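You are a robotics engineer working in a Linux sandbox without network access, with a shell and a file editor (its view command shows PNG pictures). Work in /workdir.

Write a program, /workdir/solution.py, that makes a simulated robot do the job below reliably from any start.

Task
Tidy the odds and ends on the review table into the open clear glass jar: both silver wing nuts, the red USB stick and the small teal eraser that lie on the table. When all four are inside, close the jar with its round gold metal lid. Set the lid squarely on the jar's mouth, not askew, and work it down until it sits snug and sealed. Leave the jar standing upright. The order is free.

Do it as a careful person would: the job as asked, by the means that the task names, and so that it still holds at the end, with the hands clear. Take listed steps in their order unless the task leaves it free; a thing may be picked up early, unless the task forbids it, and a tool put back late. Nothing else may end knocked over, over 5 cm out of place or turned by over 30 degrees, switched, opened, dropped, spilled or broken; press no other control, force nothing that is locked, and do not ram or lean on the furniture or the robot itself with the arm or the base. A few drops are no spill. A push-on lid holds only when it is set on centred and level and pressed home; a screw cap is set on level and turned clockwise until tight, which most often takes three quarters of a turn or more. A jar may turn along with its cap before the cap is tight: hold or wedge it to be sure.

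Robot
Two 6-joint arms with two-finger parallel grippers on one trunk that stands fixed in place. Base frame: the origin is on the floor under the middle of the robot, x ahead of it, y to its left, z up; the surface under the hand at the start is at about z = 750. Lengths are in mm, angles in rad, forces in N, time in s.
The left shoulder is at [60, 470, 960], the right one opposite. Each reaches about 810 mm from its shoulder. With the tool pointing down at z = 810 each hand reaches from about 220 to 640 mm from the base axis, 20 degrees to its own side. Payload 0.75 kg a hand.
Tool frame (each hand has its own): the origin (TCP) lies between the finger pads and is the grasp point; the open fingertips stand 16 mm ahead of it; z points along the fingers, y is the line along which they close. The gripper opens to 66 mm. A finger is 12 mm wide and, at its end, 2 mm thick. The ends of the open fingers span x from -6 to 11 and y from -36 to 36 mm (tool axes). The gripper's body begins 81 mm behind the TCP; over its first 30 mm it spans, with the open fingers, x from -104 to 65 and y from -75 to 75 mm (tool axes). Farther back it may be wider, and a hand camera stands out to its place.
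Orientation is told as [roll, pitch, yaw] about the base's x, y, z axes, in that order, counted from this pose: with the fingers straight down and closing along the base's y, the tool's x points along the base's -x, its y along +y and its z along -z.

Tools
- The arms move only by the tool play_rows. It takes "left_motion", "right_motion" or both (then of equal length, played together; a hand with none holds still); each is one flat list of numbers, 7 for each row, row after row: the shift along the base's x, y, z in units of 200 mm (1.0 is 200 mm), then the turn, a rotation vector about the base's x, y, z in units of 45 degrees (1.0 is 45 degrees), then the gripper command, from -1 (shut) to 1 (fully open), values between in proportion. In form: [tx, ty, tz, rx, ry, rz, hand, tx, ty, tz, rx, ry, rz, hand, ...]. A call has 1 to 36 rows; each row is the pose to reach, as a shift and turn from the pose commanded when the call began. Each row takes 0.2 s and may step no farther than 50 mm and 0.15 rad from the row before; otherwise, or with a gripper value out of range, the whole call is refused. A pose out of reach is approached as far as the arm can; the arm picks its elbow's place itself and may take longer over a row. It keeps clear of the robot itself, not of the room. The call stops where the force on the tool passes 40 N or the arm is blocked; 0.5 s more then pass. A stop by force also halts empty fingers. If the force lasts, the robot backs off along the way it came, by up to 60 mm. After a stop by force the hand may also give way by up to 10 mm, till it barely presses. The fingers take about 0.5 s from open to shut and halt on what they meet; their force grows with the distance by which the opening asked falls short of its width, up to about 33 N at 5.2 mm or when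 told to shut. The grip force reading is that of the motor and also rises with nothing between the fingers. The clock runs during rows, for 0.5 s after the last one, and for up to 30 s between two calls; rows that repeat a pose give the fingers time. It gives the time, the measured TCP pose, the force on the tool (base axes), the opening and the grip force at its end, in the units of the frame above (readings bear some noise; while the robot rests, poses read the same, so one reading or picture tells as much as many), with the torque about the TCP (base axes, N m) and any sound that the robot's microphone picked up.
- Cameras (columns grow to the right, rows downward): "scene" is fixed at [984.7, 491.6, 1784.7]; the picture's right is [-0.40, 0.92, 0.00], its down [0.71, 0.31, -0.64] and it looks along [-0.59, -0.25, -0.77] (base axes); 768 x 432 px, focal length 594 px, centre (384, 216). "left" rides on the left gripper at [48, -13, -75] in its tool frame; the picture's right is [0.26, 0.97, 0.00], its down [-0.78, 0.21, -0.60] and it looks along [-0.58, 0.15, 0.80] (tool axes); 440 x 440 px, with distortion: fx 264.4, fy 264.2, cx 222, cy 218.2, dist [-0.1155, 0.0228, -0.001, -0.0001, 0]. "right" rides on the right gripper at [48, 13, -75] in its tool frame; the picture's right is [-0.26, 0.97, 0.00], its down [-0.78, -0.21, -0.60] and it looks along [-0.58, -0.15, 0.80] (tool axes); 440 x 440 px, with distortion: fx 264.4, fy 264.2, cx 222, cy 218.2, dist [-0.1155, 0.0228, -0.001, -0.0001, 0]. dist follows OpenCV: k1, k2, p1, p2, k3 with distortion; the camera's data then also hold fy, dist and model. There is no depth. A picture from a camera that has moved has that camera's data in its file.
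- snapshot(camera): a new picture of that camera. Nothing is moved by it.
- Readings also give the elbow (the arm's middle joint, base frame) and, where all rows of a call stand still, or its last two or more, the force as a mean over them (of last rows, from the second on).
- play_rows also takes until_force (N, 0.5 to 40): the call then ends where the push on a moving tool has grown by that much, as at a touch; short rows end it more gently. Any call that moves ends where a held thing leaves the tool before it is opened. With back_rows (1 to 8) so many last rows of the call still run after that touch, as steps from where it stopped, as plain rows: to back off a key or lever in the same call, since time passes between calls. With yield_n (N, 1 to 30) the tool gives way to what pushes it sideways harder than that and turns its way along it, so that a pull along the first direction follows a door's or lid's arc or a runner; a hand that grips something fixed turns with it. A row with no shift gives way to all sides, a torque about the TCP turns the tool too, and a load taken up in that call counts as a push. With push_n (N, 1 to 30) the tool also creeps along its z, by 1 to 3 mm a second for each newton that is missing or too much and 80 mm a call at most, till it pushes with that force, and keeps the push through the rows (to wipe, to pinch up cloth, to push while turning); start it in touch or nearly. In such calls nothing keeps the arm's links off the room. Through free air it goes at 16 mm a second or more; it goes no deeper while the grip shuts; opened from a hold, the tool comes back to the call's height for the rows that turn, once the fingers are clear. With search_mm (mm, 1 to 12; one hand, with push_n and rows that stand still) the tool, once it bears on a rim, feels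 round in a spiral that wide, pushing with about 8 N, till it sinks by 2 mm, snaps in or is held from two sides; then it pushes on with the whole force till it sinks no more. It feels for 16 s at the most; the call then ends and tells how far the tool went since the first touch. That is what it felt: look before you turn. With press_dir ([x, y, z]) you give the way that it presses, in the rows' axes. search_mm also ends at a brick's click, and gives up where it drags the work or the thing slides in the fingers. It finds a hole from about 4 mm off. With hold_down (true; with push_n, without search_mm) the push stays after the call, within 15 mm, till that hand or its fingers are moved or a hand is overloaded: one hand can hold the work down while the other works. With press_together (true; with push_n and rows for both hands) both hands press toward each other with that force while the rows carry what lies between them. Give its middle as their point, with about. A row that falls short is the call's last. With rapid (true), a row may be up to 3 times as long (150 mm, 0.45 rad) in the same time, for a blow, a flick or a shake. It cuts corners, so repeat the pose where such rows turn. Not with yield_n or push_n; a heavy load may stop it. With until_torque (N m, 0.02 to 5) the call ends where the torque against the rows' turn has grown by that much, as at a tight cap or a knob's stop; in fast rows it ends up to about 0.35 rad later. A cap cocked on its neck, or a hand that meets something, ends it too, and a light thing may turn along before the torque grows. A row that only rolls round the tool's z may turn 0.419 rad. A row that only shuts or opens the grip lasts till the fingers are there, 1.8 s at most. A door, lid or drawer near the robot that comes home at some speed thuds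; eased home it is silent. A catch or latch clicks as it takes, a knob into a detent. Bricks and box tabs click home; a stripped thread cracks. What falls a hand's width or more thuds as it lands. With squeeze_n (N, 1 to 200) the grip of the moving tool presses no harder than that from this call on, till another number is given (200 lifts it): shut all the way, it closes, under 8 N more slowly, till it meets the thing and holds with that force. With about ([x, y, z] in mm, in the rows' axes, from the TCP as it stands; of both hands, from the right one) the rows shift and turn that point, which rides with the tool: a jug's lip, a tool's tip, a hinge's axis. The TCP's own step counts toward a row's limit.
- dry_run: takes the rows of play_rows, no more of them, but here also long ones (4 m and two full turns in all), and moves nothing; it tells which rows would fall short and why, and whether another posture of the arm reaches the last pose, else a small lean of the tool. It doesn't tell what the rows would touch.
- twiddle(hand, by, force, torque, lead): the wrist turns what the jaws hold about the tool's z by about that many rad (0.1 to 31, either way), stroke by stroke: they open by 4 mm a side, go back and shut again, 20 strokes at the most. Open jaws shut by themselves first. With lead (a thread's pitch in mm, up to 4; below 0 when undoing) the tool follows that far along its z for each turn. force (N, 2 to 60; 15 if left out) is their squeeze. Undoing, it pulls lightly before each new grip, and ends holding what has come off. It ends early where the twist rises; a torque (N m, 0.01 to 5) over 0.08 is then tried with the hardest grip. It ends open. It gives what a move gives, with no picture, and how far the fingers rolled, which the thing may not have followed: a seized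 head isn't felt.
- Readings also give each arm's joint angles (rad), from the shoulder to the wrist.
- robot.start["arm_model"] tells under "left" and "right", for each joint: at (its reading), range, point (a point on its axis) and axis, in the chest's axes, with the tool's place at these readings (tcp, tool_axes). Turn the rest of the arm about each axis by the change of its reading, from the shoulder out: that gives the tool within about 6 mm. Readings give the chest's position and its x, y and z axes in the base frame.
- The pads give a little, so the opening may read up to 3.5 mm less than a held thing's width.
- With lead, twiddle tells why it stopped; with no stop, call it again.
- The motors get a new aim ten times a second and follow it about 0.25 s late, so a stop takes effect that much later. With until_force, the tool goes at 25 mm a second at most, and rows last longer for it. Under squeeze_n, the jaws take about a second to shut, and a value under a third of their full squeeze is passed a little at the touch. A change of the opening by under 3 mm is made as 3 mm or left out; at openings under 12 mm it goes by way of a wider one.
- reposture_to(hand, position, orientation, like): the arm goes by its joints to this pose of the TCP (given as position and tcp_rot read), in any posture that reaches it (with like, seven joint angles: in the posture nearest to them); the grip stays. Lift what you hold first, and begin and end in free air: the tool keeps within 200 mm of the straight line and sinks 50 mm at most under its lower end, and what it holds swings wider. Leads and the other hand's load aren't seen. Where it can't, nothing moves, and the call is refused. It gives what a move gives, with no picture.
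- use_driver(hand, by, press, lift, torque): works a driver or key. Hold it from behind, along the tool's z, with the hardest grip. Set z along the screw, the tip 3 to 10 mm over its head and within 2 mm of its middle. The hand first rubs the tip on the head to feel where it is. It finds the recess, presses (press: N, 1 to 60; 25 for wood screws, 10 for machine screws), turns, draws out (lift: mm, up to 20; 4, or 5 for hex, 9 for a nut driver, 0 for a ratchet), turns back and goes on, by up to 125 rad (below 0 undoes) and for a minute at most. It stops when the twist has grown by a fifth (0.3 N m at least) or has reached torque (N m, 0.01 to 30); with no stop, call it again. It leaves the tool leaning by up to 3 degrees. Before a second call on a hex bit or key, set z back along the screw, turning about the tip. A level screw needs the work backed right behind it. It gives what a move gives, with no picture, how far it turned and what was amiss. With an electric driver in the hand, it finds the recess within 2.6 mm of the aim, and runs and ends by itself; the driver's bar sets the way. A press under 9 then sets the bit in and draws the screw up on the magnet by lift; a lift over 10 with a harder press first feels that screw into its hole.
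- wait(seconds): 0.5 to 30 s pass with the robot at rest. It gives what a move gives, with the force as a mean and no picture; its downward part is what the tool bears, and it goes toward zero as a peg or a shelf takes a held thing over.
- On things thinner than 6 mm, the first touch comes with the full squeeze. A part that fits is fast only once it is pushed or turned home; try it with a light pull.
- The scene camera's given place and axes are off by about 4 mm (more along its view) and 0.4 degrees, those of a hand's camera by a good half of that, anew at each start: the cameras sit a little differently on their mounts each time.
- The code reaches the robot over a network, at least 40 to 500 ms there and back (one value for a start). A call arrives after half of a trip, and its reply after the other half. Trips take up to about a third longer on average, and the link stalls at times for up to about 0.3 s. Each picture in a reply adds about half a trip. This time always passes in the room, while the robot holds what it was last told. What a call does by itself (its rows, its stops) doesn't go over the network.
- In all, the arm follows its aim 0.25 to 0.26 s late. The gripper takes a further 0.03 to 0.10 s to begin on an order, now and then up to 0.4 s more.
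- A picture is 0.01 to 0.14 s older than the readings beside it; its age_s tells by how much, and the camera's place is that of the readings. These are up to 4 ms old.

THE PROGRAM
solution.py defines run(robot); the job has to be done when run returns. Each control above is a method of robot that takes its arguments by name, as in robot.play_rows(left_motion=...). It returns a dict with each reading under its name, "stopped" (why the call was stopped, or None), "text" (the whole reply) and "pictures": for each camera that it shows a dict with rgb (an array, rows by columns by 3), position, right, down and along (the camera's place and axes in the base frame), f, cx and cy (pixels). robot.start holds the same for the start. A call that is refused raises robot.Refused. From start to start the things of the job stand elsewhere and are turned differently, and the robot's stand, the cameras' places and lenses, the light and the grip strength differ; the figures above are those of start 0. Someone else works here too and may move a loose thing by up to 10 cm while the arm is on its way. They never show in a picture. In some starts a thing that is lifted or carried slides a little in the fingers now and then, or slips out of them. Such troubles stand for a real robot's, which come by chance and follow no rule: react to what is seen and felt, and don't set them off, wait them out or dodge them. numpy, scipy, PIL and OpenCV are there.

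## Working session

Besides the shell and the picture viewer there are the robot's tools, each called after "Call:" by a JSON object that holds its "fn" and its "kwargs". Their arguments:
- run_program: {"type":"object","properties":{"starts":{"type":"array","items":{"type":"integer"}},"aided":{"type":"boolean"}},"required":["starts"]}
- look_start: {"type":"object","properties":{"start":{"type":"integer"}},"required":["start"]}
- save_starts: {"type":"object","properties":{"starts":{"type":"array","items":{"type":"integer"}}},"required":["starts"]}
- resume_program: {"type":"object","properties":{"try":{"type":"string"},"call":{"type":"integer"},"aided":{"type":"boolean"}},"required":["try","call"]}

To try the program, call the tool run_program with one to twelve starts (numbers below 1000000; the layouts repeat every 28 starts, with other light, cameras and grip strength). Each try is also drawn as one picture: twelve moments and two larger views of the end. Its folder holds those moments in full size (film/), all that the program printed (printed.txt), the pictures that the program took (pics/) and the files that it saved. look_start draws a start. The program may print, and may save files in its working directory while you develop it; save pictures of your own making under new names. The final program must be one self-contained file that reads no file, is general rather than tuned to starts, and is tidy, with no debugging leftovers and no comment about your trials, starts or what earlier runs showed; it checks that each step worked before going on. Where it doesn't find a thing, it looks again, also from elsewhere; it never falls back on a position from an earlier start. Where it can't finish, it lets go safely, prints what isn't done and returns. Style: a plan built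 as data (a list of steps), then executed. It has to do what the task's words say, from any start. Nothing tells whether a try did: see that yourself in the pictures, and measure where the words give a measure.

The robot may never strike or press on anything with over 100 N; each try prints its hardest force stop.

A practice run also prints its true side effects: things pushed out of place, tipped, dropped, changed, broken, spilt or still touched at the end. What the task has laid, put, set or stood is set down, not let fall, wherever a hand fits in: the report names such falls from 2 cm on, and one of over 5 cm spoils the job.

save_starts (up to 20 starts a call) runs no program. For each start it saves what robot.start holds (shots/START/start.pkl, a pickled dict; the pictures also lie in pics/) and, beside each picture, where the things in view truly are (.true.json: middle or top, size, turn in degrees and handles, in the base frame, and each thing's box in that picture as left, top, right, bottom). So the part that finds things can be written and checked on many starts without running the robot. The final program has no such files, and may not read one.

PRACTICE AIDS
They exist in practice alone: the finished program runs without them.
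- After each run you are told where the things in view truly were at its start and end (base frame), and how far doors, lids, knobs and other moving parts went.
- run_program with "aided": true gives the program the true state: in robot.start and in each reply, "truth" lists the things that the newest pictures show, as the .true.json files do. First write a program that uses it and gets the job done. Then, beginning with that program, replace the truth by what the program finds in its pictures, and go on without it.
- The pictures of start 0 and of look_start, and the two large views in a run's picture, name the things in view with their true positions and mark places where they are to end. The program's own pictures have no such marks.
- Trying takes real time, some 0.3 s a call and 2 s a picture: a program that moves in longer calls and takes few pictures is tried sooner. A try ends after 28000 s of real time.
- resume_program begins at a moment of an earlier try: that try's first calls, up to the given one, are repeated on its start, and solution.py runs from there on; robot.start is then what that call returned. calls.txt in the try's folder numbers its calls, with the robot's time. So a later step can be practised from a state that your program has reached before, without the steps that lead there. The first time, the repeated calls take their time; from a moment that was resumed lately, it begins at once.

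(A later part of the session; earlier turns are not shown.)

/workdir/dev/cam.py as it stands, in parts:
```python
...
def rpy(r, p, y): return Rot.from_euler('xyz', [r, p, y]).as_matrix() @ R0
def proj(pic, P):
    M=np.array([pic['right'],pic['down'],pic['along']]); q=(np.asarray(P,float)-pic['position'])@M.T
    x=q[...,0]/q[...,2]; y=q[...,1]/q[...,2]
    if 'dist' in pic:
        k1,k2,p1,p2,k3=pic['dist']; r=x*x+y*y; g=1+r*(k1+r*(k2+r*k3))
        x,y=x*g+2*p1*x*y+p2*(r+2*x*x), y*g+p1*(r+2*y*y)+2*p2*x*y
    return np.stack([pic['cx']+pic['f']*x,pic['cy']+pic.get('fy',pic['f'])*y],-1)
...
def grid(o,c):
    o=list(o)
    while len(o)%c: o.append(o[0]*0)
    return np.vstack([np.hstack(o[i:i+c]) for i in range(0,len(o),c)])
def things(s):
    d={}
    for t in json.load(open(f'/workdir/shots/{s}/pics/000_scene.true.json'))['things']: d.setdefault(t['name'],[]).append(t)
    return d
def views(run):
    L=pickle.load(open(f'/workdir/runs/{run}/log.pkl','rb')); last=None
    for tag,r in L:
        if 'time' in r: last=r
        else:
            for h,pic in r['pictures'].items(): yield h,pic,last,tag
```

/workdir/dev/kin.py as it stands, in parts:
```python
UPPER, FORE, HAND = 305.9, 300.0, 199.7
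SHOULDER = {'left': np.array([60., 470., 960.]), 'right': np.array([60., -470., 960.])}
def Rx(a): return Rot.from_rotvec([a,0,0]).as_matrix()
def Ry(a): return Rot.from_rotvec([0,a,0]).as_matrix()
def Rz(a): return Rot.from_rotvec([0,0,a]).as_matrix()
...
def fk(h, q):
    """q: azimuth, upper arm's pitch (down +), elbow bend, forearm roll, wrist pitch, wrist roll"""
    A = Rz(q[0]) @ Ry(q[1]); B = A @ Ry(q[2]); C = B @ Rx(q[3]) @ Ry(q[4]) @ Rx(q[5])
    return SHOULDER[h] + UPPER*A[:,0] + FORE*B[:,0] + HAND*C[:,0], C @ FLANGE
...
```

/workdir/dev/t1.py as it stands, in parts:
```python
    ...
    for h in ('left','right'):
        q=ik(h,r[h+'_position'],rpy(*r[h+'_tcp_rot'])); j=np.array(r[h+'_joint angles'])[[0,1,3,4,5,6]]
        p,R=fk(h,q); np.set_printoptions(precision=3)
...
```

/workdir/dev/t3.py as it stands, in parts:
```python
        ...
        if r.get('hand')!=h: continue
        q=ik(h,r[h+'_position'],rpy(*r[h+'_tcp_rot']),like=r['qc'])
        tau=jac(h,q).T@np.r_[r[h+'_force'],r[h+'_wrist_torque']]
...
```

View /workdir/pics/a.png

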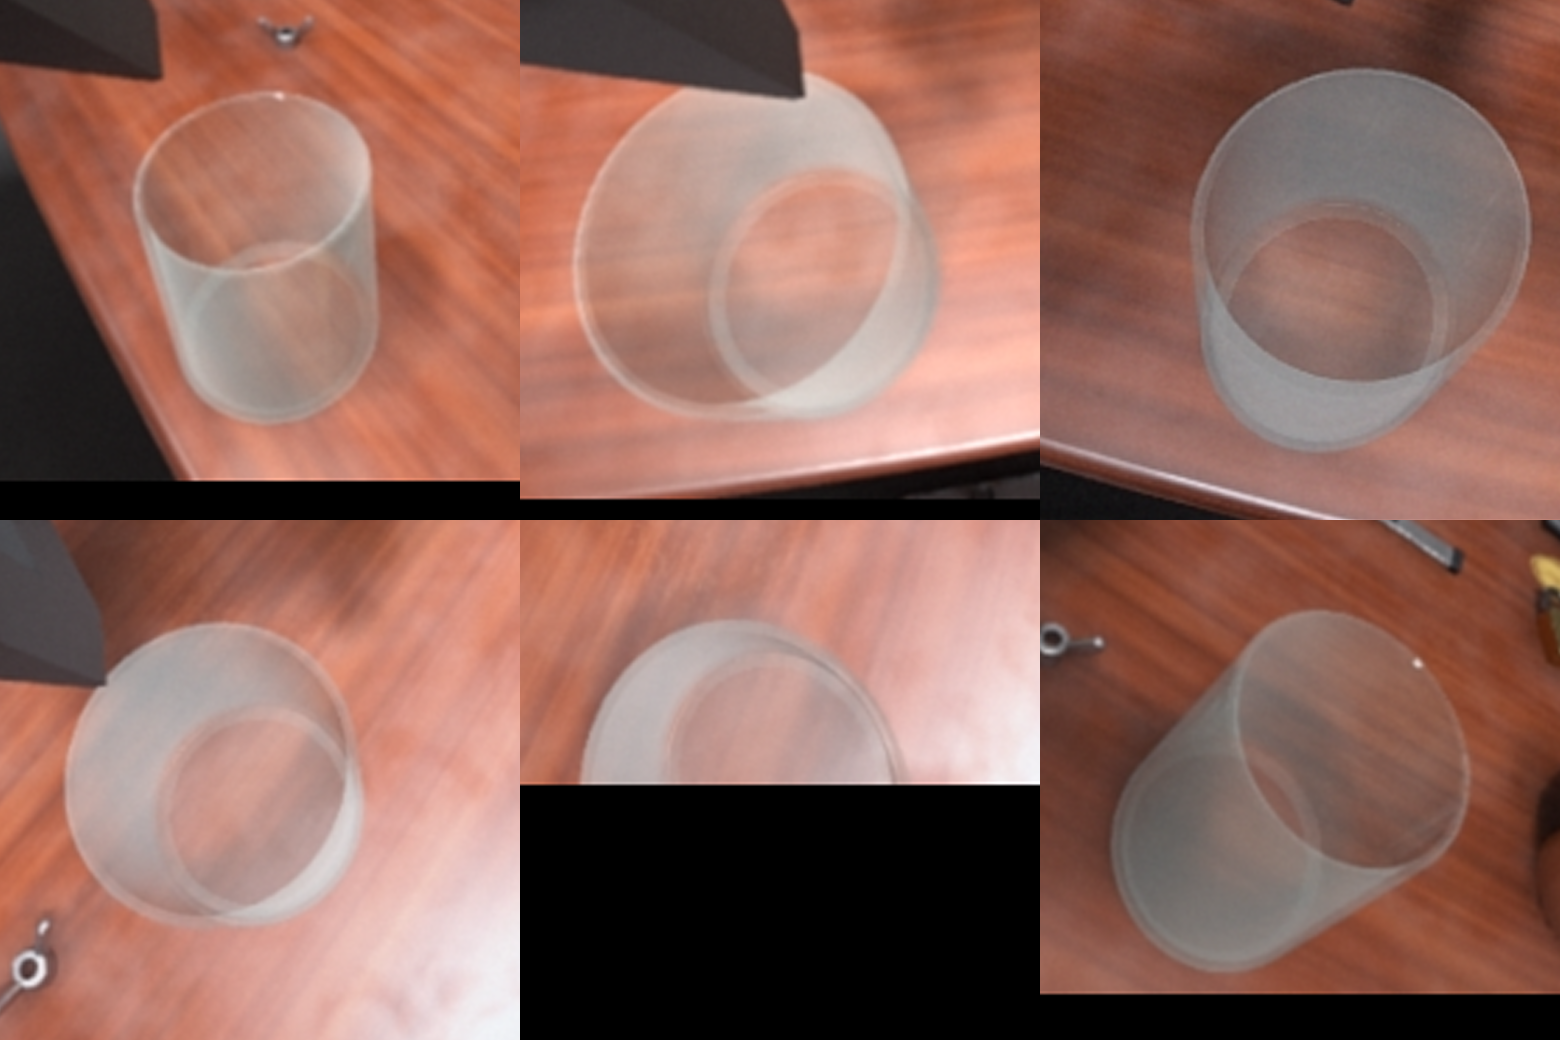

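```bash
cd /workdir/dev; cat > vis.py <<'EOF'
from scipy.optimize import least_squares
from scipy.ndimage import map_coordinates
def turn(v): return Rot.from_rotvec(v).as_matrix()
def circles(profile, n=64):
    a = np.linspace(0, 2*np.pi, n, endpoint=False)
    return np.concatenate([np.c_[r*np.cos(a), r*np.sin(a), np.full(n, z)] for r, z in profile])
JAR_PTS = circles([(39.5,0),(41.7,0.9),(42.5,3),(42.5,93),(41.7,94)])
LID_PTS = circles([(41.5,11),(42.5,12),(42.5,23.5),(41,25)])
def finger_pts(w, s):
    P=[]
    for x0,x1,z,o in ((-3.5,8.5,16,2),(-22,19,-29,25),(-28.5,28,-40,28),(-28.5,28,-48,28),(-21,21,-54,28),(-21,21,-75,28)):
        for x in (x0,x1): P+= [(x,s*(w/2+(16-z)*.085),z),(x,s*(w/2+o),z)]
    F=np.array(P); return np.concatenate([F[:,None]*t+F[None]*(1-t) for t in (0,.25,.5)]).reshape(-1,3)
class View:
    def __init__(s, pic, hand=None, reading=None):
        s.pic=pic; s.rgb=np.asarray(pic['rgb']); s.hand=hand
        s.pos=np.array(pic['position'],float); s.axes=Rot.from_matrix(np.array([pic['right'],pic['down'],pic['along']],float)).as_matrix()
        s.pos0,s.axes0=s.pos.copy(),s.axes.copy()
        s.f=np.array([pic['f'],pic.get('fy',pic['f'])]); s.c=np.array([pic['cx'],pic['cy']])-0.5; s.dist=np.array(pic.get('dist',np.zeros(5)),float)
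        s.free=np.ones(s.rgb.shape[:2],np.uint8); s.free[:3]=s.free[-3:]=s.free[:,:3]=s.free[:,-3:]=0
        if hand:
            s.p=np.array(reading[hand+'_position']); s.R=rpy(*reading[hand+'_tcp_rot']); s.q=np.array(reading[hand+'_joint angles'])
            for sg in (1,-1): s.hide(s.p+finger_pts(reading[hand+'_width'],sg)@s.R.T,6)
        I=cv2.GaussianBlur(s.rgb.astype(np.float32),(0,0),0.8)
        s.F=np.stack([I.mean(2)*0.7,I[...,0]-I[...,1],I[...,1]-I[...,2]],-1)
        s.gx=cv2.Sobel(s.F,-1,1,0)/8; s.gy=cv2.Sobel(s.F,-1,0,1)/8
    def hide(s,P,margin):
        q=(P-s.pos)@s.axes.T; ok=(q[:,2]>2)&(np.hypot(q[:,0],q[:,1])<1.7*q[:,2])
        if ok.sum()>2:
            H=cv2.convexHull(s.pixel(P[ok]).astype(np.int32)); cv2.fillPoly(s.free,[H],0); cv2.polylines(s.free,[H],True,0,2*margin)
    def flat(s,P,pos=None,axes=None):
        q=(P-(s.pos if pos is None else pos))@(s.axes if axes is None else axes).T
        return q[...,:2]/np.maximum(q[...,2:],1.0)
    def pixel(s,P,pos=None,axes=None):
        u=s.flat(P,pos,axes); r=np.minimum((u*u).sum(-1,keepdims=True),4); k1,k2,p1,p2,k3=s.dist; x,y=u[...,:1],u[...,1:]
        return s.c+s.f*(u*(1+r*(k1+r*(k2+r*k3)))+np.concatenate([2*p1*x*y+p2*(r+2*x*x),p1*(r+2*y*y)+2*p2*x*y],-1))
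    def ray(s,uv):
        d=(np.asarray(uv,float)-s.c)/s.f; u=d.copy(); k1,k2,_,_,k3=s.dist
        for _ in range(12): r=(u*u).sum(-1,keepdims=True); u=d/(1+r*(k1+r*(k2+r*k3)))
        return np.concatenate([u,np.ones_like(u[...,:1])],-1)@s.axes
    def on_level(s,uv,z):
        d=s.ray(uv); return s.pos+d*((z-s.pos[2])/np.minimum(d[...,2:],-1e-3))
    def shows(s,uv):
        h,w=s.free.shape; i=np.clip(np.round(uv),0,[w-1,h-1]).astype(int); return s.free[i[...,1],i[...,0]]>0
def outline(v,P,n=120):
    """points of a convex body on its silhouette, with the inward normal in the picture"""
    u=v.flat(P); H=cv2.convexHull((u*1000).astype(np.float32),returnPoints=False)[:,0]; H=np.r_[H,H[0]]
    s=np.r_[0,np.cumsum(np.linalg.norm(np.diff(u[H],axis=0),axis=1))]
    at=lambda t: np.stack([np.interp(t%s[-1],s,P[H,k]) for k in range(3)],-1)
    t=(np.arange(n)+.5)*s[-1]/n; Q=at(t); d=v.pixel(at(t+s[-1]/n/2))-v.pixel(at(t-s[-1]/n/2))
    N=np.c_[-d[:,1],d[:,0]]/np.maximum(np.linalg.norm(d,axis=1,keepdims=True),1e-9)
    U=v.pixel(Q)
    if ((U.mean(0)-U)*N).sum()<0: N=-N
    return Q,N
def jar_edges(v,c,R=np.eye(3)):
    Q,N=outline(v,c+JAR_PTS@R.T)
    eye=(v.pos-c)@R; dist=np.hypot(*eye[:2])
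    if dist>60 and eye[2]>110:
        a=np.arctan2(eye[1],eye[0])+np.linspace(-.75,.75,30)*np.arccos(42.5/dist)
        at=lambda a:c+np.c_[39.8*np.cos(a),39.8*np.sin(a),np.full(len(a),94)]@R.T
        d=v.pixel(at(a+.01))-v.pixel(at(a-.01)); n=np.c_[-d[:,1],d[:,0]]/np.linalg.norm(d,axis=1,keepdims=True)
        n*=np.sign(((v.pixel(at(a))-v.pixel(c+94*R[:,2]))*n).sum(1,keepdims=True))
        Q,N=np.r_[Q,at(a)],np.r_[N,n]
    return Q,N
def lid_edges(v,c,R=np.eye(3)): return outline(v,c+LID_PTS@R.T,100)
SHAPES={'jar':(jar_edges,np.array([0.15,-1.,0]),3.),'lid':(lid_edges,np.array([0,-0.4,1.]),5.)}
def strength(g,tint):
    m=np.linalg.norm(g,axis=-1); return m*np.clip(0.65+(g@tint)/(m+1e-6),0.15,1)
def sweep(v,kind,Q,N,radius):
    _,tint,soft=SHAPES[kind]; U=np.round(v.pixel(Q)).astype(int); h,w=v.free.shape
    bins=np.round(np.arctan2(N[:,1],N[:,0])/(2*np.pi)*24).astype(int)%24
    if not hasattr(v,'maps'): v.maps={}
    PAD=80; total=np.zeros((2*radius+1,)*2,np.float32)
    for (x,y),b in zip(U,bins):
        if (kind,b) not in v.maps:
            c,s=np.cos(b*np.pi/12),np.sin(b*np.pi/12)
            e=np.maximum(strength(c*v.gx+s*v.gy,tint)-1.0*np.linalg.norm(c*v.gy-s*v.gx,axis=-1),0)
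            e=cv2.dilate((e/(e+soft)).astype(np.float32),np.ones((2,2)))
            v.maps[kind,b]=np.pad(np.where(v.free>0,cv2.GaussianBlur(e,(0,0),0.7),0.15),PAD,constant_values=0.15)
        x0,y0=x+PAD-radius,y+PAD-radius
        if 0<=x0<w+2*PAD-2*radius and 0<=y0<h+2*PAD-2*radius: total+=v.maps[kind,b][y0:y0+2*radius+1,x0:x0+2*radius+1]
        else: total+=0.15
    iy,ix=np.unravel_index(total.argmax(),total.shape)
    return total.max()/len(Q),np.array([ix-radius,iy-radius])
def snap_edges(v,kind,Q,N,reach):
    _,tint,soft=SHAPES[kind]; U=v.pixel(Q); t=np.arange(-reach-.5,reach+.51,.25)
    X=(U[:,None]+t[None,:,None]*N[:,None]).astype(np.float32)
    gx,gy=(cv2.remap(g,X[...,0],X[...,1],cv2.INTER_CUBIC) for g in (v.gx,v.gy))
    nx,ny=N[:,None,:1],N[:,None,1:]
    e=strength(nx*gx+ny*gy,tint); across=np.linalg.norm(nx*gy-ny*gx,axis=-1)
    peak=(e[:,1:-1]>=e[:,2:])&(e[:,1:-1]>=e[:,:-2])&(e[:,1:-1]>1.3*across[:,1:-1])
    val=e[:,1:-1]*peak*np.exp(-.5*(t[1:-1]/reach)**2); k=val.argmax(1); i=np.arange(len(U))
    hit=U+t[k+1,None]*N; seen=v.shows(U)&v.shows(hit); ok=seen&(val[i,k]>0.4*soft)
    return hit,ok,seen
def locate(v,kind,c,radius=35,depths=np.arange(.9,1.101,.02)):
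    edges=SHAPES[kind][0]; mid=c+[0,0,47 if kind=='jar' else 18]; best=(0,c)
    for rnd in range(2):
        base=best[1]; m=base+mid-c; best=(0,base)
        for k in (depths if rnd==0 else (.98,.99,1,1.01,1.02)):
            c1=base+(m-v.pos)*(k-1); sc,d=sweep(v,kind,*edges(v,c1),radius if rnd==0 else 4)
            r=v.ray(v.pixel(m)+d); c2=v.pos+r/np.linalg.norm(r)*np.linalg.norm(m-v.pos)*k-(mid-c)
            if sc>best[0]: best=(sc,c2)
    score,c=best; R=np.eye(3)
    for reach in (4,3,2,1.5):
        Q,N=edges(v,c,R); hit,ok,seen=snap_edges(v,kind,Q,N,reach)
        if ok.sum()<20: return None
        B=(Q-c)@R; w0=Rot.from_matrix(R).as_rotvec()
        def res(x): return np.r_[((v.pixel(x[:3]+B[ok]@turn([*x[3:],0]).T)-hit[ok])*N[ok]).sum(1),x[3:]/0.06*.5,(x[:3]-best[1])/10*.5]
        x=least_squares(res,np.r_[c,w0[:2]],loss='cauchy',f_scale=reach/4,x_scale=[1,1,1,.01,.01]).x; c=x[:3];R=turn([*x[3:],0])
    e=res(x)[:ok.sum()]; good=np.abs(e)<0.9
    return dict(c=c,R=R,score=score,B=B[ok][good],N=N[ok][good],hit=hit[ok][good],fit=good.sum()/max(seen.sum(),1),seen=seen.mean(),rms=e[good].std(),kind=kind)
EOF
cat > t5.py <<'EOF'
from cam import *
import time
exec(open('kin.py').read());exec(open('vis.py').read())
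o=[];D=[]
for s in (3,12):
    T=things(s);pos={'lid':np.r_[T['lid'][0]['centre'][:2],812],'jar':np.r_[T['glass storage jar'][0]['centre'][:2],750]}
    for i,(h,pic,last,_) in enumerate(views(f'005_start{s}')):
        v=View(pic,None if h=='scene' else h,last); im=pic['rgb'][...,::-1].copy(); t0=time.time(); txt='';M=[]
        for k in pos:
            m=locate(v,k,pos[k])
            if m is None: txt+=f' {k} none'; continue
            txt+=f" {k} {(m['c']-pos[k]).round(1)} sc{m['score']:.2f} fit{m['fit']:.2f} seen{m['seen']:.2f} rms{m['rms']:.2f}"
            for u in m['hit']: cv2.circle(im,tuple(np.round(u).astype(int).tolist()),0,(0,255,0),-1)
            M.append(m)
        if i%3==0 or h=='scene': print(s,h,txt,round(time.time()-t0,1))
        for a in ('F','gx','gy','maps'): v.__dict__.pop(a,None)
        D.append((s,h,pic,last,pos,M))
        if h!='scene': o.append(im[::-1,::-1])
pickle.dump(D,open('cal.pkl','wb'))
cv2.imwrite('/workdir/pics/a.png',grid(o[::7],4))
EOF
python3 t5.py
```

```text
3 right  lid [ 5.1  4.5 -1.3] sc0.75 fit0.90 seen1.00 rms0.30 jar [5.5 5.9 4.2] sc0.75 fit0.99 seen1.00 rms0.20 0.6
3 right  lid [ 3.8 -1.4 -3. ] sc0.78 fit0.89 seen1.00 rms0.21 jar [4.7 0.4 1.8] sc0.50 fit1.00 seen0.58 rms0.15 0.6
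3 right  lid [ 0.5 -0.7 -3.7] sc0.71 fit0.87 seen1.00 rms0.31 jar [ 2.7  2.3 -1.2] sc0.63 fit1.00 seen0.82 rms0.22 0.6
3 right  lid [ 1.2 -1.  -4.1] sc0.77 fit0.88 seen1.00 rms0.24 jar [2.1 1.4 0.1] sc0.69 fit0.97 seen0.90 rms0.16 0.8
3 right  lid [-2.6  7.  -3.7] sc0.56 fit1.00 seen0.69 rms0.16 jar [-0.3 10.7 -0.3] sc0.63 fit0.93 seen1.00 rms0.32 0.7
3 right  lid [-2.4  1.2 -4.6] sc0.71 fit0.93 seen1.00 rms0.20 jar [-0.9  4.2 -0.9] sc0.65 fit0.97 seen1.00 rms0.25 0.6
3 left  lid [  2.1 -10.8   8.5] sc0.55 fit0.92 seen0.66 rms0.26 jar [  3.1 -13.8   2. ] sc0.58 fit1.00 seen0.79 rms0.13 0.6
3 left  lid [  6.7 -13.3   6.7] sc0.77 fit0.85 seen1.00 rms0.29 jar [  5.4 -16.    2.8] sc0.60 fit1.00 seen0.82 rms0.14 0.6
3 left  lid [  9.4 -17.5   4.7] sc0.57 fit0.91 seen0.69 rms0.22 jar [  4.2 -12.7   2.6] sc0.52 fit1.00 seen0.67 rms0.15 0.6
3 left  lid [  4.1 -14.1   9.1] sc0.71 fit0.87 seen0.91 rms0.28 jar [  5.3 -15.3   4. ] sc0.50 fit1.00 seen0.69 rms0.22 0.6
3 scene  lid [  0.6 -16.4 -15.2] sc0.83 fit0.99 seen1.00 rms0.27 jar [9.7 6.2 8.4] sc0.69 fit0.89 seen1.00 rms0.26 0.9
12 right  lid [ 6.  10.6 10.8] sc0.76 fit0.89 seen1.00 rms0.32 jar [1.6 7.5 9.7] sc0.57 fit0.97 seen0.78 rms0.19 0.5
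12 right  lid [2.6 0.9 2.6] sc0.73 fit0.90 seen1.00 rms0.26 jar [-1.6 -4.4 -1.6] sc0.36 fit1.00 seen0.33 rms0.09 0.5
12 right  lid [9.7 7.6 9.5] sc0.77 fit0.98 seen1.00 rms0.21 jar [7.2 5.9 8.2] sc0.72 fit0.99 seen1.00 rms0.21 0.6
12 right  lid [8.  8.2 8.1] sc0.74 fit0.90 seen1.00 rms0.28 jar [3.3 5.5 7.7] sc0.55 fit0.99 seen0.76 rms0.15 0.7
12 right  lid [9.4 9.1 9.4] sc0.75 fit0.94 seen1.00 rms0.28 jar [4.8 7.2 9.7] sc0.70 fit0.97 seen1.00 rms0.18 0.6
12 right  lid [ 34.8  18.7 -11.6] sc0.44 fit0.98 seen0.42 rms0.23 jar [-10.2  14.2   9.6] sc0.70 fit0.98 seen1.00 rms0.23 0.6
12 left  lid [ 29.2 -32.  -14.9] sc0.37 fit0.98 seen0.43 rms0.16 jar [-0.5  3.8  1.2] sc0.58 fit0.98 seen0.88 rms0.26 0.5
12 left  lid [4.3 2.9 4.6] sc0.72 fit0.96 seen1.00 rms0.25 jar [-3.7 -0.8  2.1] sc0.65 fit1.00 seen1.00 rms0.20 0.5
12 left  lid [-9.   3.3  5.2] sc0.49 fit0.97 seen0.59 rms0.28 jar [-11.1  -4.9  -1.8] sc0.58 fit1.00 seen0.97 rms0.14 0.5
12 left  lid [  2.9 -21.7   3.7] sc0.38 fit0.97 seen0.39 rms0.23 jar [ -7.  -11.    8.6] sc0.59 fit0.98 seen1.00 rms0.21 0.5
12 scene  lid [-10.7 -24.4 -27. ] sc0.82 fit1.00 seen1.00 rms0.25 jar [ -7.9 -12.9 -24. ] sc0.66 fit0.89 seen1.00 rms0.33 1.0
```

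```bash
cd /workdir/dev; cat > t6.py <<'EOF'
from cam import *
import sys
exec(open('kin.py').read());exec(open('vis.py').read())
D=pickle.load(open('cal.pkl','rb'))
def myq(h,j):
    s=1 if h=='right' else -1
    return np.array([s*j[0],j[1]-1.3744,j[3]-0.196,s*j[4],j[5],s*j[6]])
def frames(h,q):
    A0=Rz(q[0]);A=A0@Ry(q[1]);B=A@Ry(q[2]);B2=B@Rx(q[3]);C=B2@Ry(q[4])
    S=SHOULDER[h];E=S+UPPER*A[:,0];W=E+FORE*B[:,0]
    return np.array([S,S,E,W,W,W]),np.array([A0[:,2],A[:,1],A[:,1],B[:,0],B2[:,1],C[:,0]])
def grav(h,q):
    O,A=frames(h,q);p,R=fk(h,q);S,E,W=O[0],O[2],O[3]
    ms=[(0.8,S+(E-S)*.7,1),(0.73,E+(W-E)*.5,2),(0.75,W+90*R[:,2]-10*R[:,0],5)]
    return np.array([sum(m*9.81*np.cross(c-O[j],[0,0,-1])@A[j]/1000 for m,c,l in ms if j<=l) for j in range(6)])
for s in (3,12):
  for h in ('right','left'):
    V=[]
    for s_,h_,pic,last,pos,M in D:
        if s_!=s or h_!=h: continue
        v=View(pic,h,last);M=[m for m in M if m['seen']>.55 and m['fit']>.8]
        if not M: continue
        v.M=M;v.qq=myq(h,v.q);v.g=grav(h,v.qq);v.O,v.A=frames(h,v.qq);V.append(v);P=pos
    def campose(v,x):
        dq=x[:6]+x[6:12]*v.g
        w=dq@v.A; t=(dq[:,None]*np.cross(v.A,v.pos0-v.O)).sum(0)
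        return v.pos0+t+v.R@x[12:15]+x[18:21], v.axes0@turn(w+v.R@x[15:18]+x[21:24]).T, w+v.R@x[15:18]+x[21:24],(dq[:,None]*np.cross(v.A,v.p-v.O)).sum(0)
    def run(sig,name):
        act=sig>0
        def res(y,split=False):
            x=np.zeros(len(sig));x[act]=y*sig[act];out=[]
            for v in V:
                c,A,_,_=campose(v,x);o=[]
                for m in v.M:
                    B=m['B'].copy();k=26 if m['kind']=='jar' else 24
                    B[:,:2]*=1+x[k]/42.5;B[:,2]+=x[k+1]*(B[:,2]>(50 if k==26 else 18))
                    o.append(((v.pixel(P[m['kind']]+B,c,A)-m['hit'])*m['N']).sum(1))
                out.append(np.concatenate(o))
            if split: return x,out
            return np.r_[np.concatenate(out)/4,y]
        y=least_squares(res,np.zeros(act.sum())).x;x,out=res(y,True)
        print(s,h,name,'rms',np.concatenate(out).std().round(2),'dq',np.degrees(x[:6]),'k',np.degrees(x[6:12]),'cam',x[12:15],np.degrees(x[15:18]),'base',x[18:21],np.degrees(x[21:24]),'shape',x[24:])
        return x,out
    z=np.zeros
    run(np.r_[[.05]*6,z(6),[2]*3,[.004]*3,z(6),[1]*4],'off ')
    x,out=run(np.r_[[.05]*6,0,.02,.02,.05,.05,.05,[2]*3,[.004]*3,z(6),[1]*4],'+sag')
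    run(np.r_[[.05]*6,0,.02,.02,.05,.05,.05,[5]*3,[.05]*3,[5]*3,[.02]*3,[1]*4],'all ')
    print('   per view',np.array([np.sqrt((o**2).mean()) for o in out]).round(1))
EOF
python3 t6.py
```

```text
3 right off  rms 0.61 dq [-0.2  -0.38  0.49 -0.16  0.2  -1.14] k [0. 0. 0. 0. 0. 0.] cam [ 1.72  1.98 -2.32] [-0.23  0.06 -0.01] base [0. 0. 0.] [0. 0. 0.] shape [0.1  0.74 0.01 1.57]
3 right +sag rms 0.5 dq [-0.16  0.37  0.75 -0.2   0.49 -1.16] k [ 0.   -0.06 -0.21 -0.31  0.19 -0.03] cam [ 1.79  1.48 -2.93] [-0.29  0.04 -0.01] base [0. 0. 0.] [0. 0. 0.] shape [ 0.08  0.79 -0.    1.37]
3 right all  rms 0.37 dq [ 0.05 -0.1   0.57  0.2   0.06 -0.34] k [ 0.   -0.    0.05  0.1  -0.1   0.1 ] cam [ 2.19  0.9  -2.59] [-0.36  0.02 -0.53] base [4.27 0.08 4.41] [-0.34 -0.13  0.24] shape [0.03 0.91 0.1  1.64]
   per view [0.7 0.4 0.4 0.4 0.5 0.4 0.4 0.4 0.5 0.4 0.7 0.4 0.6 0.5 0.4 0.3 0.6 0.5]
3 left off  rms 1.26 dq [ 1.    0.58 -0.46 -0.92  2.27  1.29] k [0. 0. 0. 0. 0. 0.] cam [ 3.01 -2.37 -4.86] [ 0.05 -0.14  0.03] base [0. 0. 0.] [0. 0. 0.] shape [-0.13 -0.1  -0.07  0.84]
3 left +sag rms 1.16 dq [ 0.9   0.43 -0.52 -0.68  2.02  1.26] k [ 0.   -0.06  0.11  0.37  1.75  0.97] cam [ 2.28 -2.08 -0.43] [0.27 0.04 0.02] base [0. 0. 0.] [0. 0. 0.] shape [-0.04 -0.26 -0.14  0.51]
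3 left all  rms 1.12 dq [ 0.48  0.89  0.2  -0.85  2.11  0.62] k [ 0.   -0.11 -0.17  0.09  1.12  0.62] cam [ 3.19 -1.52 -1.8 ] [ 0.31 -0.12  0.19] base [ 4.    2.59 -0.43] [ 0.4  0.  -0.2] shape [-0.09 -0.16  0.11  0.33]
   per view [0.7 0.7 0.5 0.5 0.6 1.  3.3 0.9 0.8 0.7]
12 right off  rms 0.81 dq [-1.21  0.35 -0.42  2.52  1.54  0.25] k [0. 0. 0. 0. 0. 0.] cam [-2.83  0.62  1.05] [ 0.15 -0.01 -0.01] base [0. 0. 0.] [0. 0. 0.] shape [ 0.34 -0.4  -0.15  2.34]
12 right +sag rms 0.78 dq [-1.2   0.89 -0.27  2.49  1.79  0.27] k [ 0.   -0.03 -0.14 -0.18 -0.41  0.7 ] cam [-2.69  0.68 -0.59] [ 0.12 -0.01 -0.01] base [0. 0. 0.] [0. 0. 0.] shape [ 0.23  0.04 -0.17  2.33]
12 right all  rms 0.53 dq [-0.24  0.14  0.09  2.69  1.61  0.71] k [ 0.    0.01  0.04  0.69 -0.43 -0.58] cam [-2.33  0.24  1.15] [-0.04  0.03  0.15] base [ 8.73 -3.51  2.45] [-0.23 -0.53  0.06] shape [-0.15  1.04  0.1   1.34]
   per view [0.6 0.5 0.6 1.  1.  0.6 0.4 0.5 0.4 0.5 0.8 3.8 0.4 0.7 0.6 0.7 0.6 0.6]
12 left off  rms 1.06 dq [-1.62  0.26 -0.04  5.19  0.31 -2.7 ] k [0. 0. 0. 0. 0. 0.] cam [-2.19 -2.01  1.34] [-0.18  0.43  0.  ] base [0. 0. 0.] [0. 0. 0.] shape [-0.45  0.22 -0.11  0.55]
12 left +sag rms 0.92 dq [-1.6   0.72  0.33  5.29  0.15 -2.88] k [ 0.   -0.02 -0.21 -1.18  1.29 -0.07] cam [-0.5  -1.3   0.11] [ 0.23  0.24 -0.01] base [0. 0. 0.] [0. 0. 0.] shape [-0.44  0.22  0.02 -0.07]
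12 left all  rms 0.8 dq [-1.59 -0.15  0.71  5.11  0.43 -1.86] k [ 0.   -0.01 -0.1   0.53  0.9   0.06] cam [-2.08 -1.18  1.18] [ 0.48  0.44 -1.23] base [-0.26 -4.66 -0.83] [ 0.61 -0.73 -0.03] shape [-0.48  0.02  0.11  0.23]
   per view [0.5 2.1 0.6 0.5 0.5 0.6 0.8 1.  0.3 0.5]
```

```bash
cd /workdir/dev; cat > t7.py <<'EOF'
from cam import *
exec(open('kin.py').read());exec(open('vis.py').read())
o=[]
for h in ('right','left'):
  for s in (0,1,2,3,5,12,20,30):
    st=pickle.load(open(f'/workdir/shots/{s}/start.pkl','rb'));pic=st['pictures'][h];v=View(pic,h,st)
    print(h,s,v.R.T@(v.pos-v.p),pic['f'],pic['cx'],pic['cy'])
    k=2.0;im=cv2.resize((255*(pic['rgb'][...,::-1]/255.)**.6).astype(np.uint8),None,fx=k,fy=k,interpolation=cv2.INTER_CUBIC)
    for sg in (1,-1):
        P=np.array([(x,sg*33,16) for x in (-3.5,8.5)]+[(-28.5,sg*37.8,-40)])
        for u in v.pixel(v.p+P@v.R.T): cv2.drawMarker(im,tuple(np.round((u+.5)*k-.5).astype(int).tolist()),(0,255,0),0,7)
    o.append(im[240:460,200:700] if 1 else im)
cv2.imwrite('/workdir/pics/a.png',grid(o,4)[:,:])
EOF
python3 t7.py
```

```text
right 0 [ 47.67  12.71 -75.19] 264.4 222.0 218.2
right 1 [ 48.13  12.55 -75.09] 264.4 222.0 218.2
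right 2 [ 48.02  11.98 -74.8 ] 264.4 222.0 218.2
right 3 [ 47.61  12.22 -75.01] 264.4 222.0 218.2
right 5 [ 47.85  12.42 -74.88] 264.4 222.0 218.2
right 12 [ 47.22  12.6  -74.93] 264.4 222.0 218.2
right 20 [ 47.55  12.32 -74.78] 264.4 222.0 218.2
right 30 [ 48.07  12.93 -74.68] 264.4 222.0 218.2
left 0 [ 47.16 -11.34 -74.33] 264.4 222.0 218.2
left 1 [ 48.94 -12.65 -74.29] 264.4 222.0 218.2
left 2 [ 47.12 -13.68 -74.39] 264.4 222.0 218.2
left 3 [ 47.02 -13.57 -74.23] 264.4 222.0 218.2
left 5 [ 47.57 -13.68 -74.43] 264.4 222.0 218.2
left 12 [ 46.82 -12.98 -74.47] 264.4 222.0 218.2
left 20 [ 47.25 -13.72 -74.52] 264.4 222.0 218.2
left 30 [ 47.95 -11.7  -74.52] 264.4 222.0 218.2
```

View /workdir/pics/a.png

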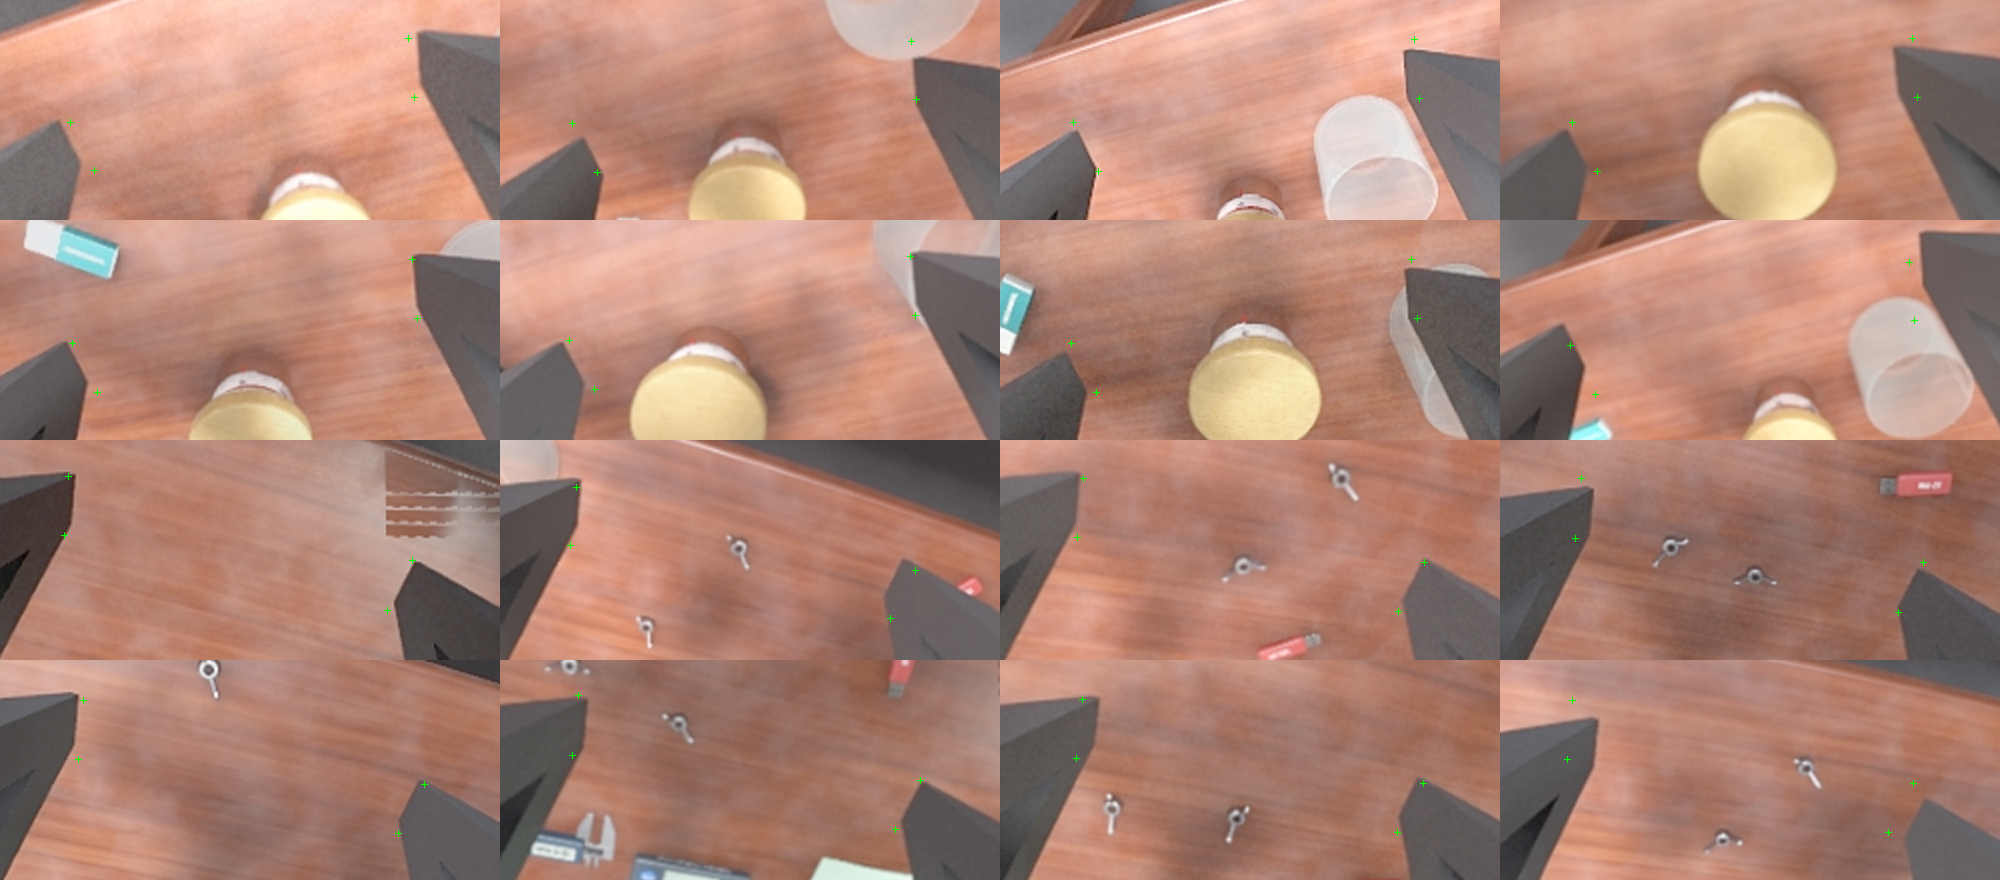

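```bash
cd /workdir/dev; cat > t8.py <<'EOF'
from cam import *
exec(open('kin.py').read());exec(open('vis.py').read())
for s in (3,12):
  for h in ('right','left'):
    st=pickle.load(open(f'/workdir/shots/{s}/start.pkl','rb'));v=View(st['pictures'][h],h,st)
    X=np.array([(lambda v:np.r_[v.R.T@(v.pos-v.p),np.degrees(Rot.from_matrix(v.axes@v.R).as_rotvec())])(View(pic,h,last)) for h_,pic,last,_ in views(f'005_start{s}') if h_==h])
    print(s,h,v.R.T@(v.pos-v.p),np.degrees(Rot.from_matrix(v.axes@v.R).as_rotvec()),np.median(X,0),X.std(0))
for h in ('right','left'):
    X=[]
    for s in range(40):
        st=pickle.load(open(f'/workdir/shots/{s}/start.pkl','rb'));v=View(st['pictures'][h],h,st)
        X.append(np.r_[v.R.T@(v.pos-v.p),np.degrees(Rot.from_matrix(v.axes@v.R).as_rotvec()),st[h+'_width'],v.f,v.c,v.dist[0]])
    X=np.array(X);print(h,X.mean(0),X.std(0))
EOF
python3 t8.py
```

```text
3 right [ 47.61  12.22 -75.01] [  25.65   33.32 -100.83] [  47.61   12.45  -75.06   25.66   33.39 -100.87] [0.37 0.35 0.32 0.1  0.06 0.08]
3 left [ 47.02 -13.57 -74.23] [ 31.18  23.92 -72.44] [ 47.68 -12.9  -74.17  31.09  24.01 -72.48] [0.54 0.48 0.13 0.05 0.07 0.1 ]
12 right [ 47.22  12.6  -74.93] [  25.73   33.38 -100.7 ] [  47.56   12.42  -74.82   25.7    33.3  -100.77] [0.4  0.63 0.41 0.09 0.1  0.1 ]
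12 left [ 46.82 -12.98 -74.47] [ 31.23  23.93 -72.34] [ 46.99 -12.57 -74.04  31.2   23.97 -72.38] [0.41 0.39 0.44 0.1  0.08 0.21]
right [  47.73   12.66  -74.9    25.68   33.35 -100.82   65.99  264.4   264.2   221.5   217.7    -0.12] [0.26 0.22 0.16 0.07 0.07 0.07 0.07 0.   0.   0.   0.   0.  ]
left [ 47.84 -12.5  -74.42  31.17  23.98 -72.44  65.99 264.4  264.2  221.5  217.7   -0.12] [0.79 0.71 0.24 0.07 0.06 0.06 0.07 0.   0.   0.   0.   0.  ]
```

```bash
cd /workdir/dev; cat > t9.py <<'EOF'
from cam import *
exec(open('kin.py').read());exec(open('vis.py').read())
SHAPES['finger']=(None,np.array([-0.7,-0.7,0]),5.)
MOUNT={'right':(np.array([47.7,12.6,-74.8]),turn(np.radians([25.68,33.35,-100.82]))),'left':(np.array([47.7,-12.6,-74.6]),turn(np.radians([31.17,23.98,-72.44])))}
E0=np.array([[(8.7,2.3,15),(15,16,-11)],[(7.5,0,16),(-2.5,0,16)],[(-4,0.1,15),(-26,4.3,-34)]],float)
CNT=(25,10,30)
def pts(E,w):
    Q=[];D=[];I=[]
    for sg in (1,-1):
        for (a,b),n in zip(E,CNT):
            t=np.linspace(0,1,n)[:,None];q=a+(b-a)*t+[0,w/2,0];Q.append(q*[1,sg,1]);D.append(np.tile((b-a)*[1,sg,1],(n,1)));I.append(np.tile([0,sg*(w/2+8),-15],(n,1)))
    return map(np.concatenate,(Q,D,I))
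V=[]
for s in range(40):
    st=pickle.load(open(f'/workdir/shots/{s}/start.pkl','rb'))
    for h in MOUNT:
        v=View(st['pictures'][h]);v.pos,v.axes=MOUNT[h][0].copy(),MOUNT[h][1].copy();v.h=h;v.s=s;v.x=np.zeros(6);V.append(v)
def edges(v,E):
    Q,D,I=pts(E,66);U=v.pixel(Q);d=v.pixel(Q+.01*D)-U;N=np.c_[-d[:,1],d[:,0]]/np.linalg.norm(d,axis=1,keepdims=True)
    return Q,N*np.sign(((v.pixel(I)-U)*N).sum(1,keepdims=True))
def setx(v,x): v.x=x;v.pos=MOUNT[v.h][0]+x[:3];v.axes=MOUNT[v.h][1]@turn(x[3:]).T
E=E0.copy()
for v in V:
    best=(0,None)
    for dz in (-6,-3,0,3,6):
        setx(v,np.r_[dz*v.axes[2],0,0,0]);sc,d=sweep(v,'finger',*edges(v,E),24)
        if sc>best[0]: best=sc,v.x[:3]-(d[0]*v.axes[0]+d[1]*v.axes[1])*90/264
    setx(v,np.r_[best[1],0,0,0]);v.sc=best[0];del v.maps
for reach in (7,5,4,3,2,2):
    for v in V:
        Q,N=edges(v,E);v.hit,v.ok,_=snap_edges(v,'finger',Q,N,reach);v.N=N
    for it in range(4):
        # Schur-free alternation with gauge: joint linearised solve
        rows=[];rhs=[];nE=E.size
        def r(v,x,E):
            Q,_,_=pts(E,66);return ((v.pixel(Q,MOUNT[v.h][0]+x[:3],MOUNT[v.h][1]@turn(x[3:]).T)-v.hit)*v.N).sum(1)[v.ok]
        H=np.zeros((nE+6*len(V),)*2);g=np.zeros(len(H));allr=[]
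        for i,v in enumerate(V):
            r0=r(v,v.x,E);allr.append(r0);w=1/(1+(r0/(reach/4))**2)/0.5**2/3
            J=np.array([(r(v,v.x,E+1e-3*np.eye(nE)[k].reshape(E.shape))-r0)/1e-3 for k in range(nE)]+[(r(v,v.x+1e-5*np.eye(6)[k],E)-r0)/1e-5 for k in range(6)]).T
            idx=np.r_[:nE,nE+6*i:nE+6*i+6];H[np.ix_(idx,idx)]+=J.T@(J*w[:,None]);g[idx]+=J.T@(r0*w)
            pr=1/np.r_[[2.3]*3,[.003]*3]**2;H[idx[-6:],idx[-6:]]+=pr;g[idx[-6:]]+=pr*v.x
        H[range(nE),range(nE)]+=1/1.5**2;g[:nE]+=(E-E0).ravel()/1.5**2
        d=-np.linalg.solve(H,g);E=E+d[:nE].reshape(E.shape)
        for i,v in enumerate(V): setx(v,v.x+d[nE+6*i:nE+6*i+6])
    print(reach,np.median(np.abs(np.concatenate(allr))).round(3))
print(E.round(2).tolist());X=np.array([v.x for v in V]);X[:,3:]=np.degrees(X[:,3:]);print(X[::2].mean(0),X[1::2].mean(0),X.std(0))
print('rms',np.array([np.sqrt((a**2).mean()) for a in allr]).round(1),min(v.ok.mean() for v in V))
for v in V:
    if v.s in (3,12): print(v.s,v.h,v.x[:3],np.degrees(v.x[3:]))
EOF
time python3 t9.py
```

```text
7 0.121
5 0.094
4 0.046
3 0.021
2 0.014
2 0.012
[[[8.21, 3.24, 15.29], [13.82, 14.55, -11.85]], [[7.48, 0.05, 16.72], [-2.51, 0.01, 16.4]], [[-2.43, 0.19, 14.47], [-20.19, 5.02, -35.98]]]
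[ 0.   -0.3   0.47  0.03 -0.01 -0.02] [-0.34 -0.64 -0.35  0.03  0.01 -0.03] [2.08 1.43 2.22 0.08 0.05 0.1 ]
rms [0.2 0.2 0.1 0.2 0.2 0.1 0.2 0.2 0.2 0.2 0.1 0.2 0.2 0.2 0.3 0.2 0.2 0.2 0.2 0.2 0.2 0.2 0.2 0.2 0.2 0.2 0.2 0.2 0.1 0.2 0.2 0.2 0.1 0.2 0.2 0.3 0.2 0.2 0.2
 0.2 0.1 0.2 0.2 0.2 0.1 0.2 0.2 0.2 0.2 0.2 0.2 0.2 0.2 0.2 0.2 0.2 0.2 0.2 0.2 0.1 0.2 0.2 0.2 0.2 0.2 0.2 0.1 0.2 0.2 0.2 0.3 0.1 0.2 0.2 0.2 0.2 0.2 0.2
 0.2 0.2] 0.9384615384615385
3 right [ 2.    2.49 -2.41] [-0.13 -0.06  0.02]
3 left [ 2.56 -2.26 -3.43] [ 0.12 -0.03 -0.  ]
12 right [-1.95  0.28  2.48] [-0.06 -0.08  0.17]
12 left [-0.09 -1.52 -1.57] [0.   0.04 0.07]
real	0m18.554s
user	0m16.104s
sys	0m2.225s
```

```bash
cd /workdir/dev; cat > t10.py <<'EOF'
from cam import *
src=open('t6.py').read().split('for s in (3,12):')[0];exec(src)
MX={(3,'right'):[2,2.5,-2.4],(3,'left'):[2.56,-2.26,-3.43],(12,'right'):[-1.95,.28,2.48],(12,'left'):[-.09,-1.52,-1.57]}
V=[]
for s_,h,pic,last,pos,M in D:
    if h=='scene': continue
    v=View(pic,h,last);v.M=[m for m in M if m['seen']>.72 and m['fit']>.8]
    if not v.M: continue
    v.k=list(MX).index((s_,h));v.P=pos;v.qq=myq(h,v.q);v.g=grav(h,v.qq);v.mx=np.array(MX[s_,h]);V.append(v)
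    for m in v.M:
        B=m['B'];r=np.hypot(B[:,0],B[:,1])
        m['grp']=np.where(B[:,2]<4,0,np.where(B[:,2]<92,1,np.where(r>40.5,2,3))) if m['kind']=='jar' else np.where(B[:,2]<17,4,5)
sig=np.r_[np.tile(np.r_[[.05]*6,0.0001,.005,.005,.02,.02,.02,[.4]*3,[.002]*3,[5]*3,[.005]*3],4),[1.5]*12]
def res(y,split=False):
    X=y*sig;S=X[96:].reshape(6,2);out=[]
    for v in V:
        x=X[24*v.k:24*v.k+24];p0,Ra=fk(v.hand,v.qq);p1,Rb=fk(v.hand,v.qq+x[:6]+x[6:12]*v.g)
        W=turn(x[21:24]);Sd=SHOULDER[v.hand];p1=Sd+W@(p1-Sd)+x[18:21];Rb=W@Rb
        c=p1+Rb@(Ra.T@(v.pos0-p0)+v.mx+x[12:15]);A=v.axes0@Ra@turn(x[15:18]).T@Rb.T;o=[]
        for m in v.M:
            B=m['B'].copy();B[:,:2]*=1+S[m['grp'],:1]/42.5;B[:,2]+=S[m['grp'],1]
            o.append(((v.pixel(v.P[m['kind']]+B,c,A)-m['hit'])*m['N']).sum(1))
        out.append(np.concatenate(o))
    return out if split else np.r_[np.concatenate(out)/2,y]
y=least_squares(res,np.zeros(len(sig)),max_nfev=8).x;X=y*sig
for k in range(4):
    x=X[24*k:24*k+24];print(list(MX)[k],'dq',np.degrees(x[:6]),'k',np.degrees(x[6:12]),'cam',x[12:15],np.degrees(x[15:18]),'base',x[18:21],np.degrees(x[21:24]))
print(X[96:].reshape(6,2));print(np.array([np.sqrt((o**2).mean()) for o in res(y,True)]).round(1))
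EOF
time python3 t10.py
```

```text
(3, 'right') dq [ 0.17  0.    0.46  0.    0.12 -0.89] k [-0.   -0.02  0.07  0.15 -0.04 -0.28] cam [ 0.02 -0.05  0.  ] [-0.2  -0.04  0.  ] base [ 5.22 -0.91  5.21] [-0.13  0.28  0.  ]
(3, 'left') dq [ 0.25  0.16  0.24 -0.96  2.33  0.81] k [ 0.    0.01 -0.07  0.19 -0.01  0.21] cam [ 0.04  0.09 -0.02] [ 0.16 -0.03 -0.01] base [7.61 2.85 1.52] [ 0.08 -0.07  0.  ]
(12, 'right') dq [-0.53 -0.16  0.02  2.61  1.51  0.59] k [-0.    0.01  0.08 -0.2  -0.33  0.15] cam [ 0.31 -0.06 -0.12] [-0.   -0.11  0.01] base [ 7.82 -2.8   1.74] [-0.07  0.05 -0.01]
(12, 'left') dq [-1.58 -0.76  1.32  5.44  0.92 -2.8 ] k [-0.    0.08 -0.17  0.59  0.06 -0.56] cam [-0.54  0.13 -0.17] [ 0.22  0.18 -0.  ] base [ 3.49 -7.37  0.04] [ 0.12 -0.05 -0.02]
[[ 0.24  0.49]
 [ 0.09  0.15]
 [ 0.09  0.76]
 [-0.46  0.12]
 [-0.12 -1.73]
 [-0.19 -0.55]]
[0.5 0.4 0.3 0.4 0.4 0.3 0.3 0.3 0.3 0.3 0.4 0.4 0.6 0.4 0.3 0.3 0.4 0.3 0.2 0.3 0.3 0.2 0.3 0.3 0.3 0.3 0.3 0.3 0.5 0.7 0.3 0.3 0.3 0.3 0.3 0.6 0.3 0.2 0.3
 0.3 0.3 0.3 0.4 2.4 0.4 0.3 0.3 0.4 0.3 0.8 0.3 0.3]
real	0m9.289s
user	0m10.028s
sys	0m0.381s
```

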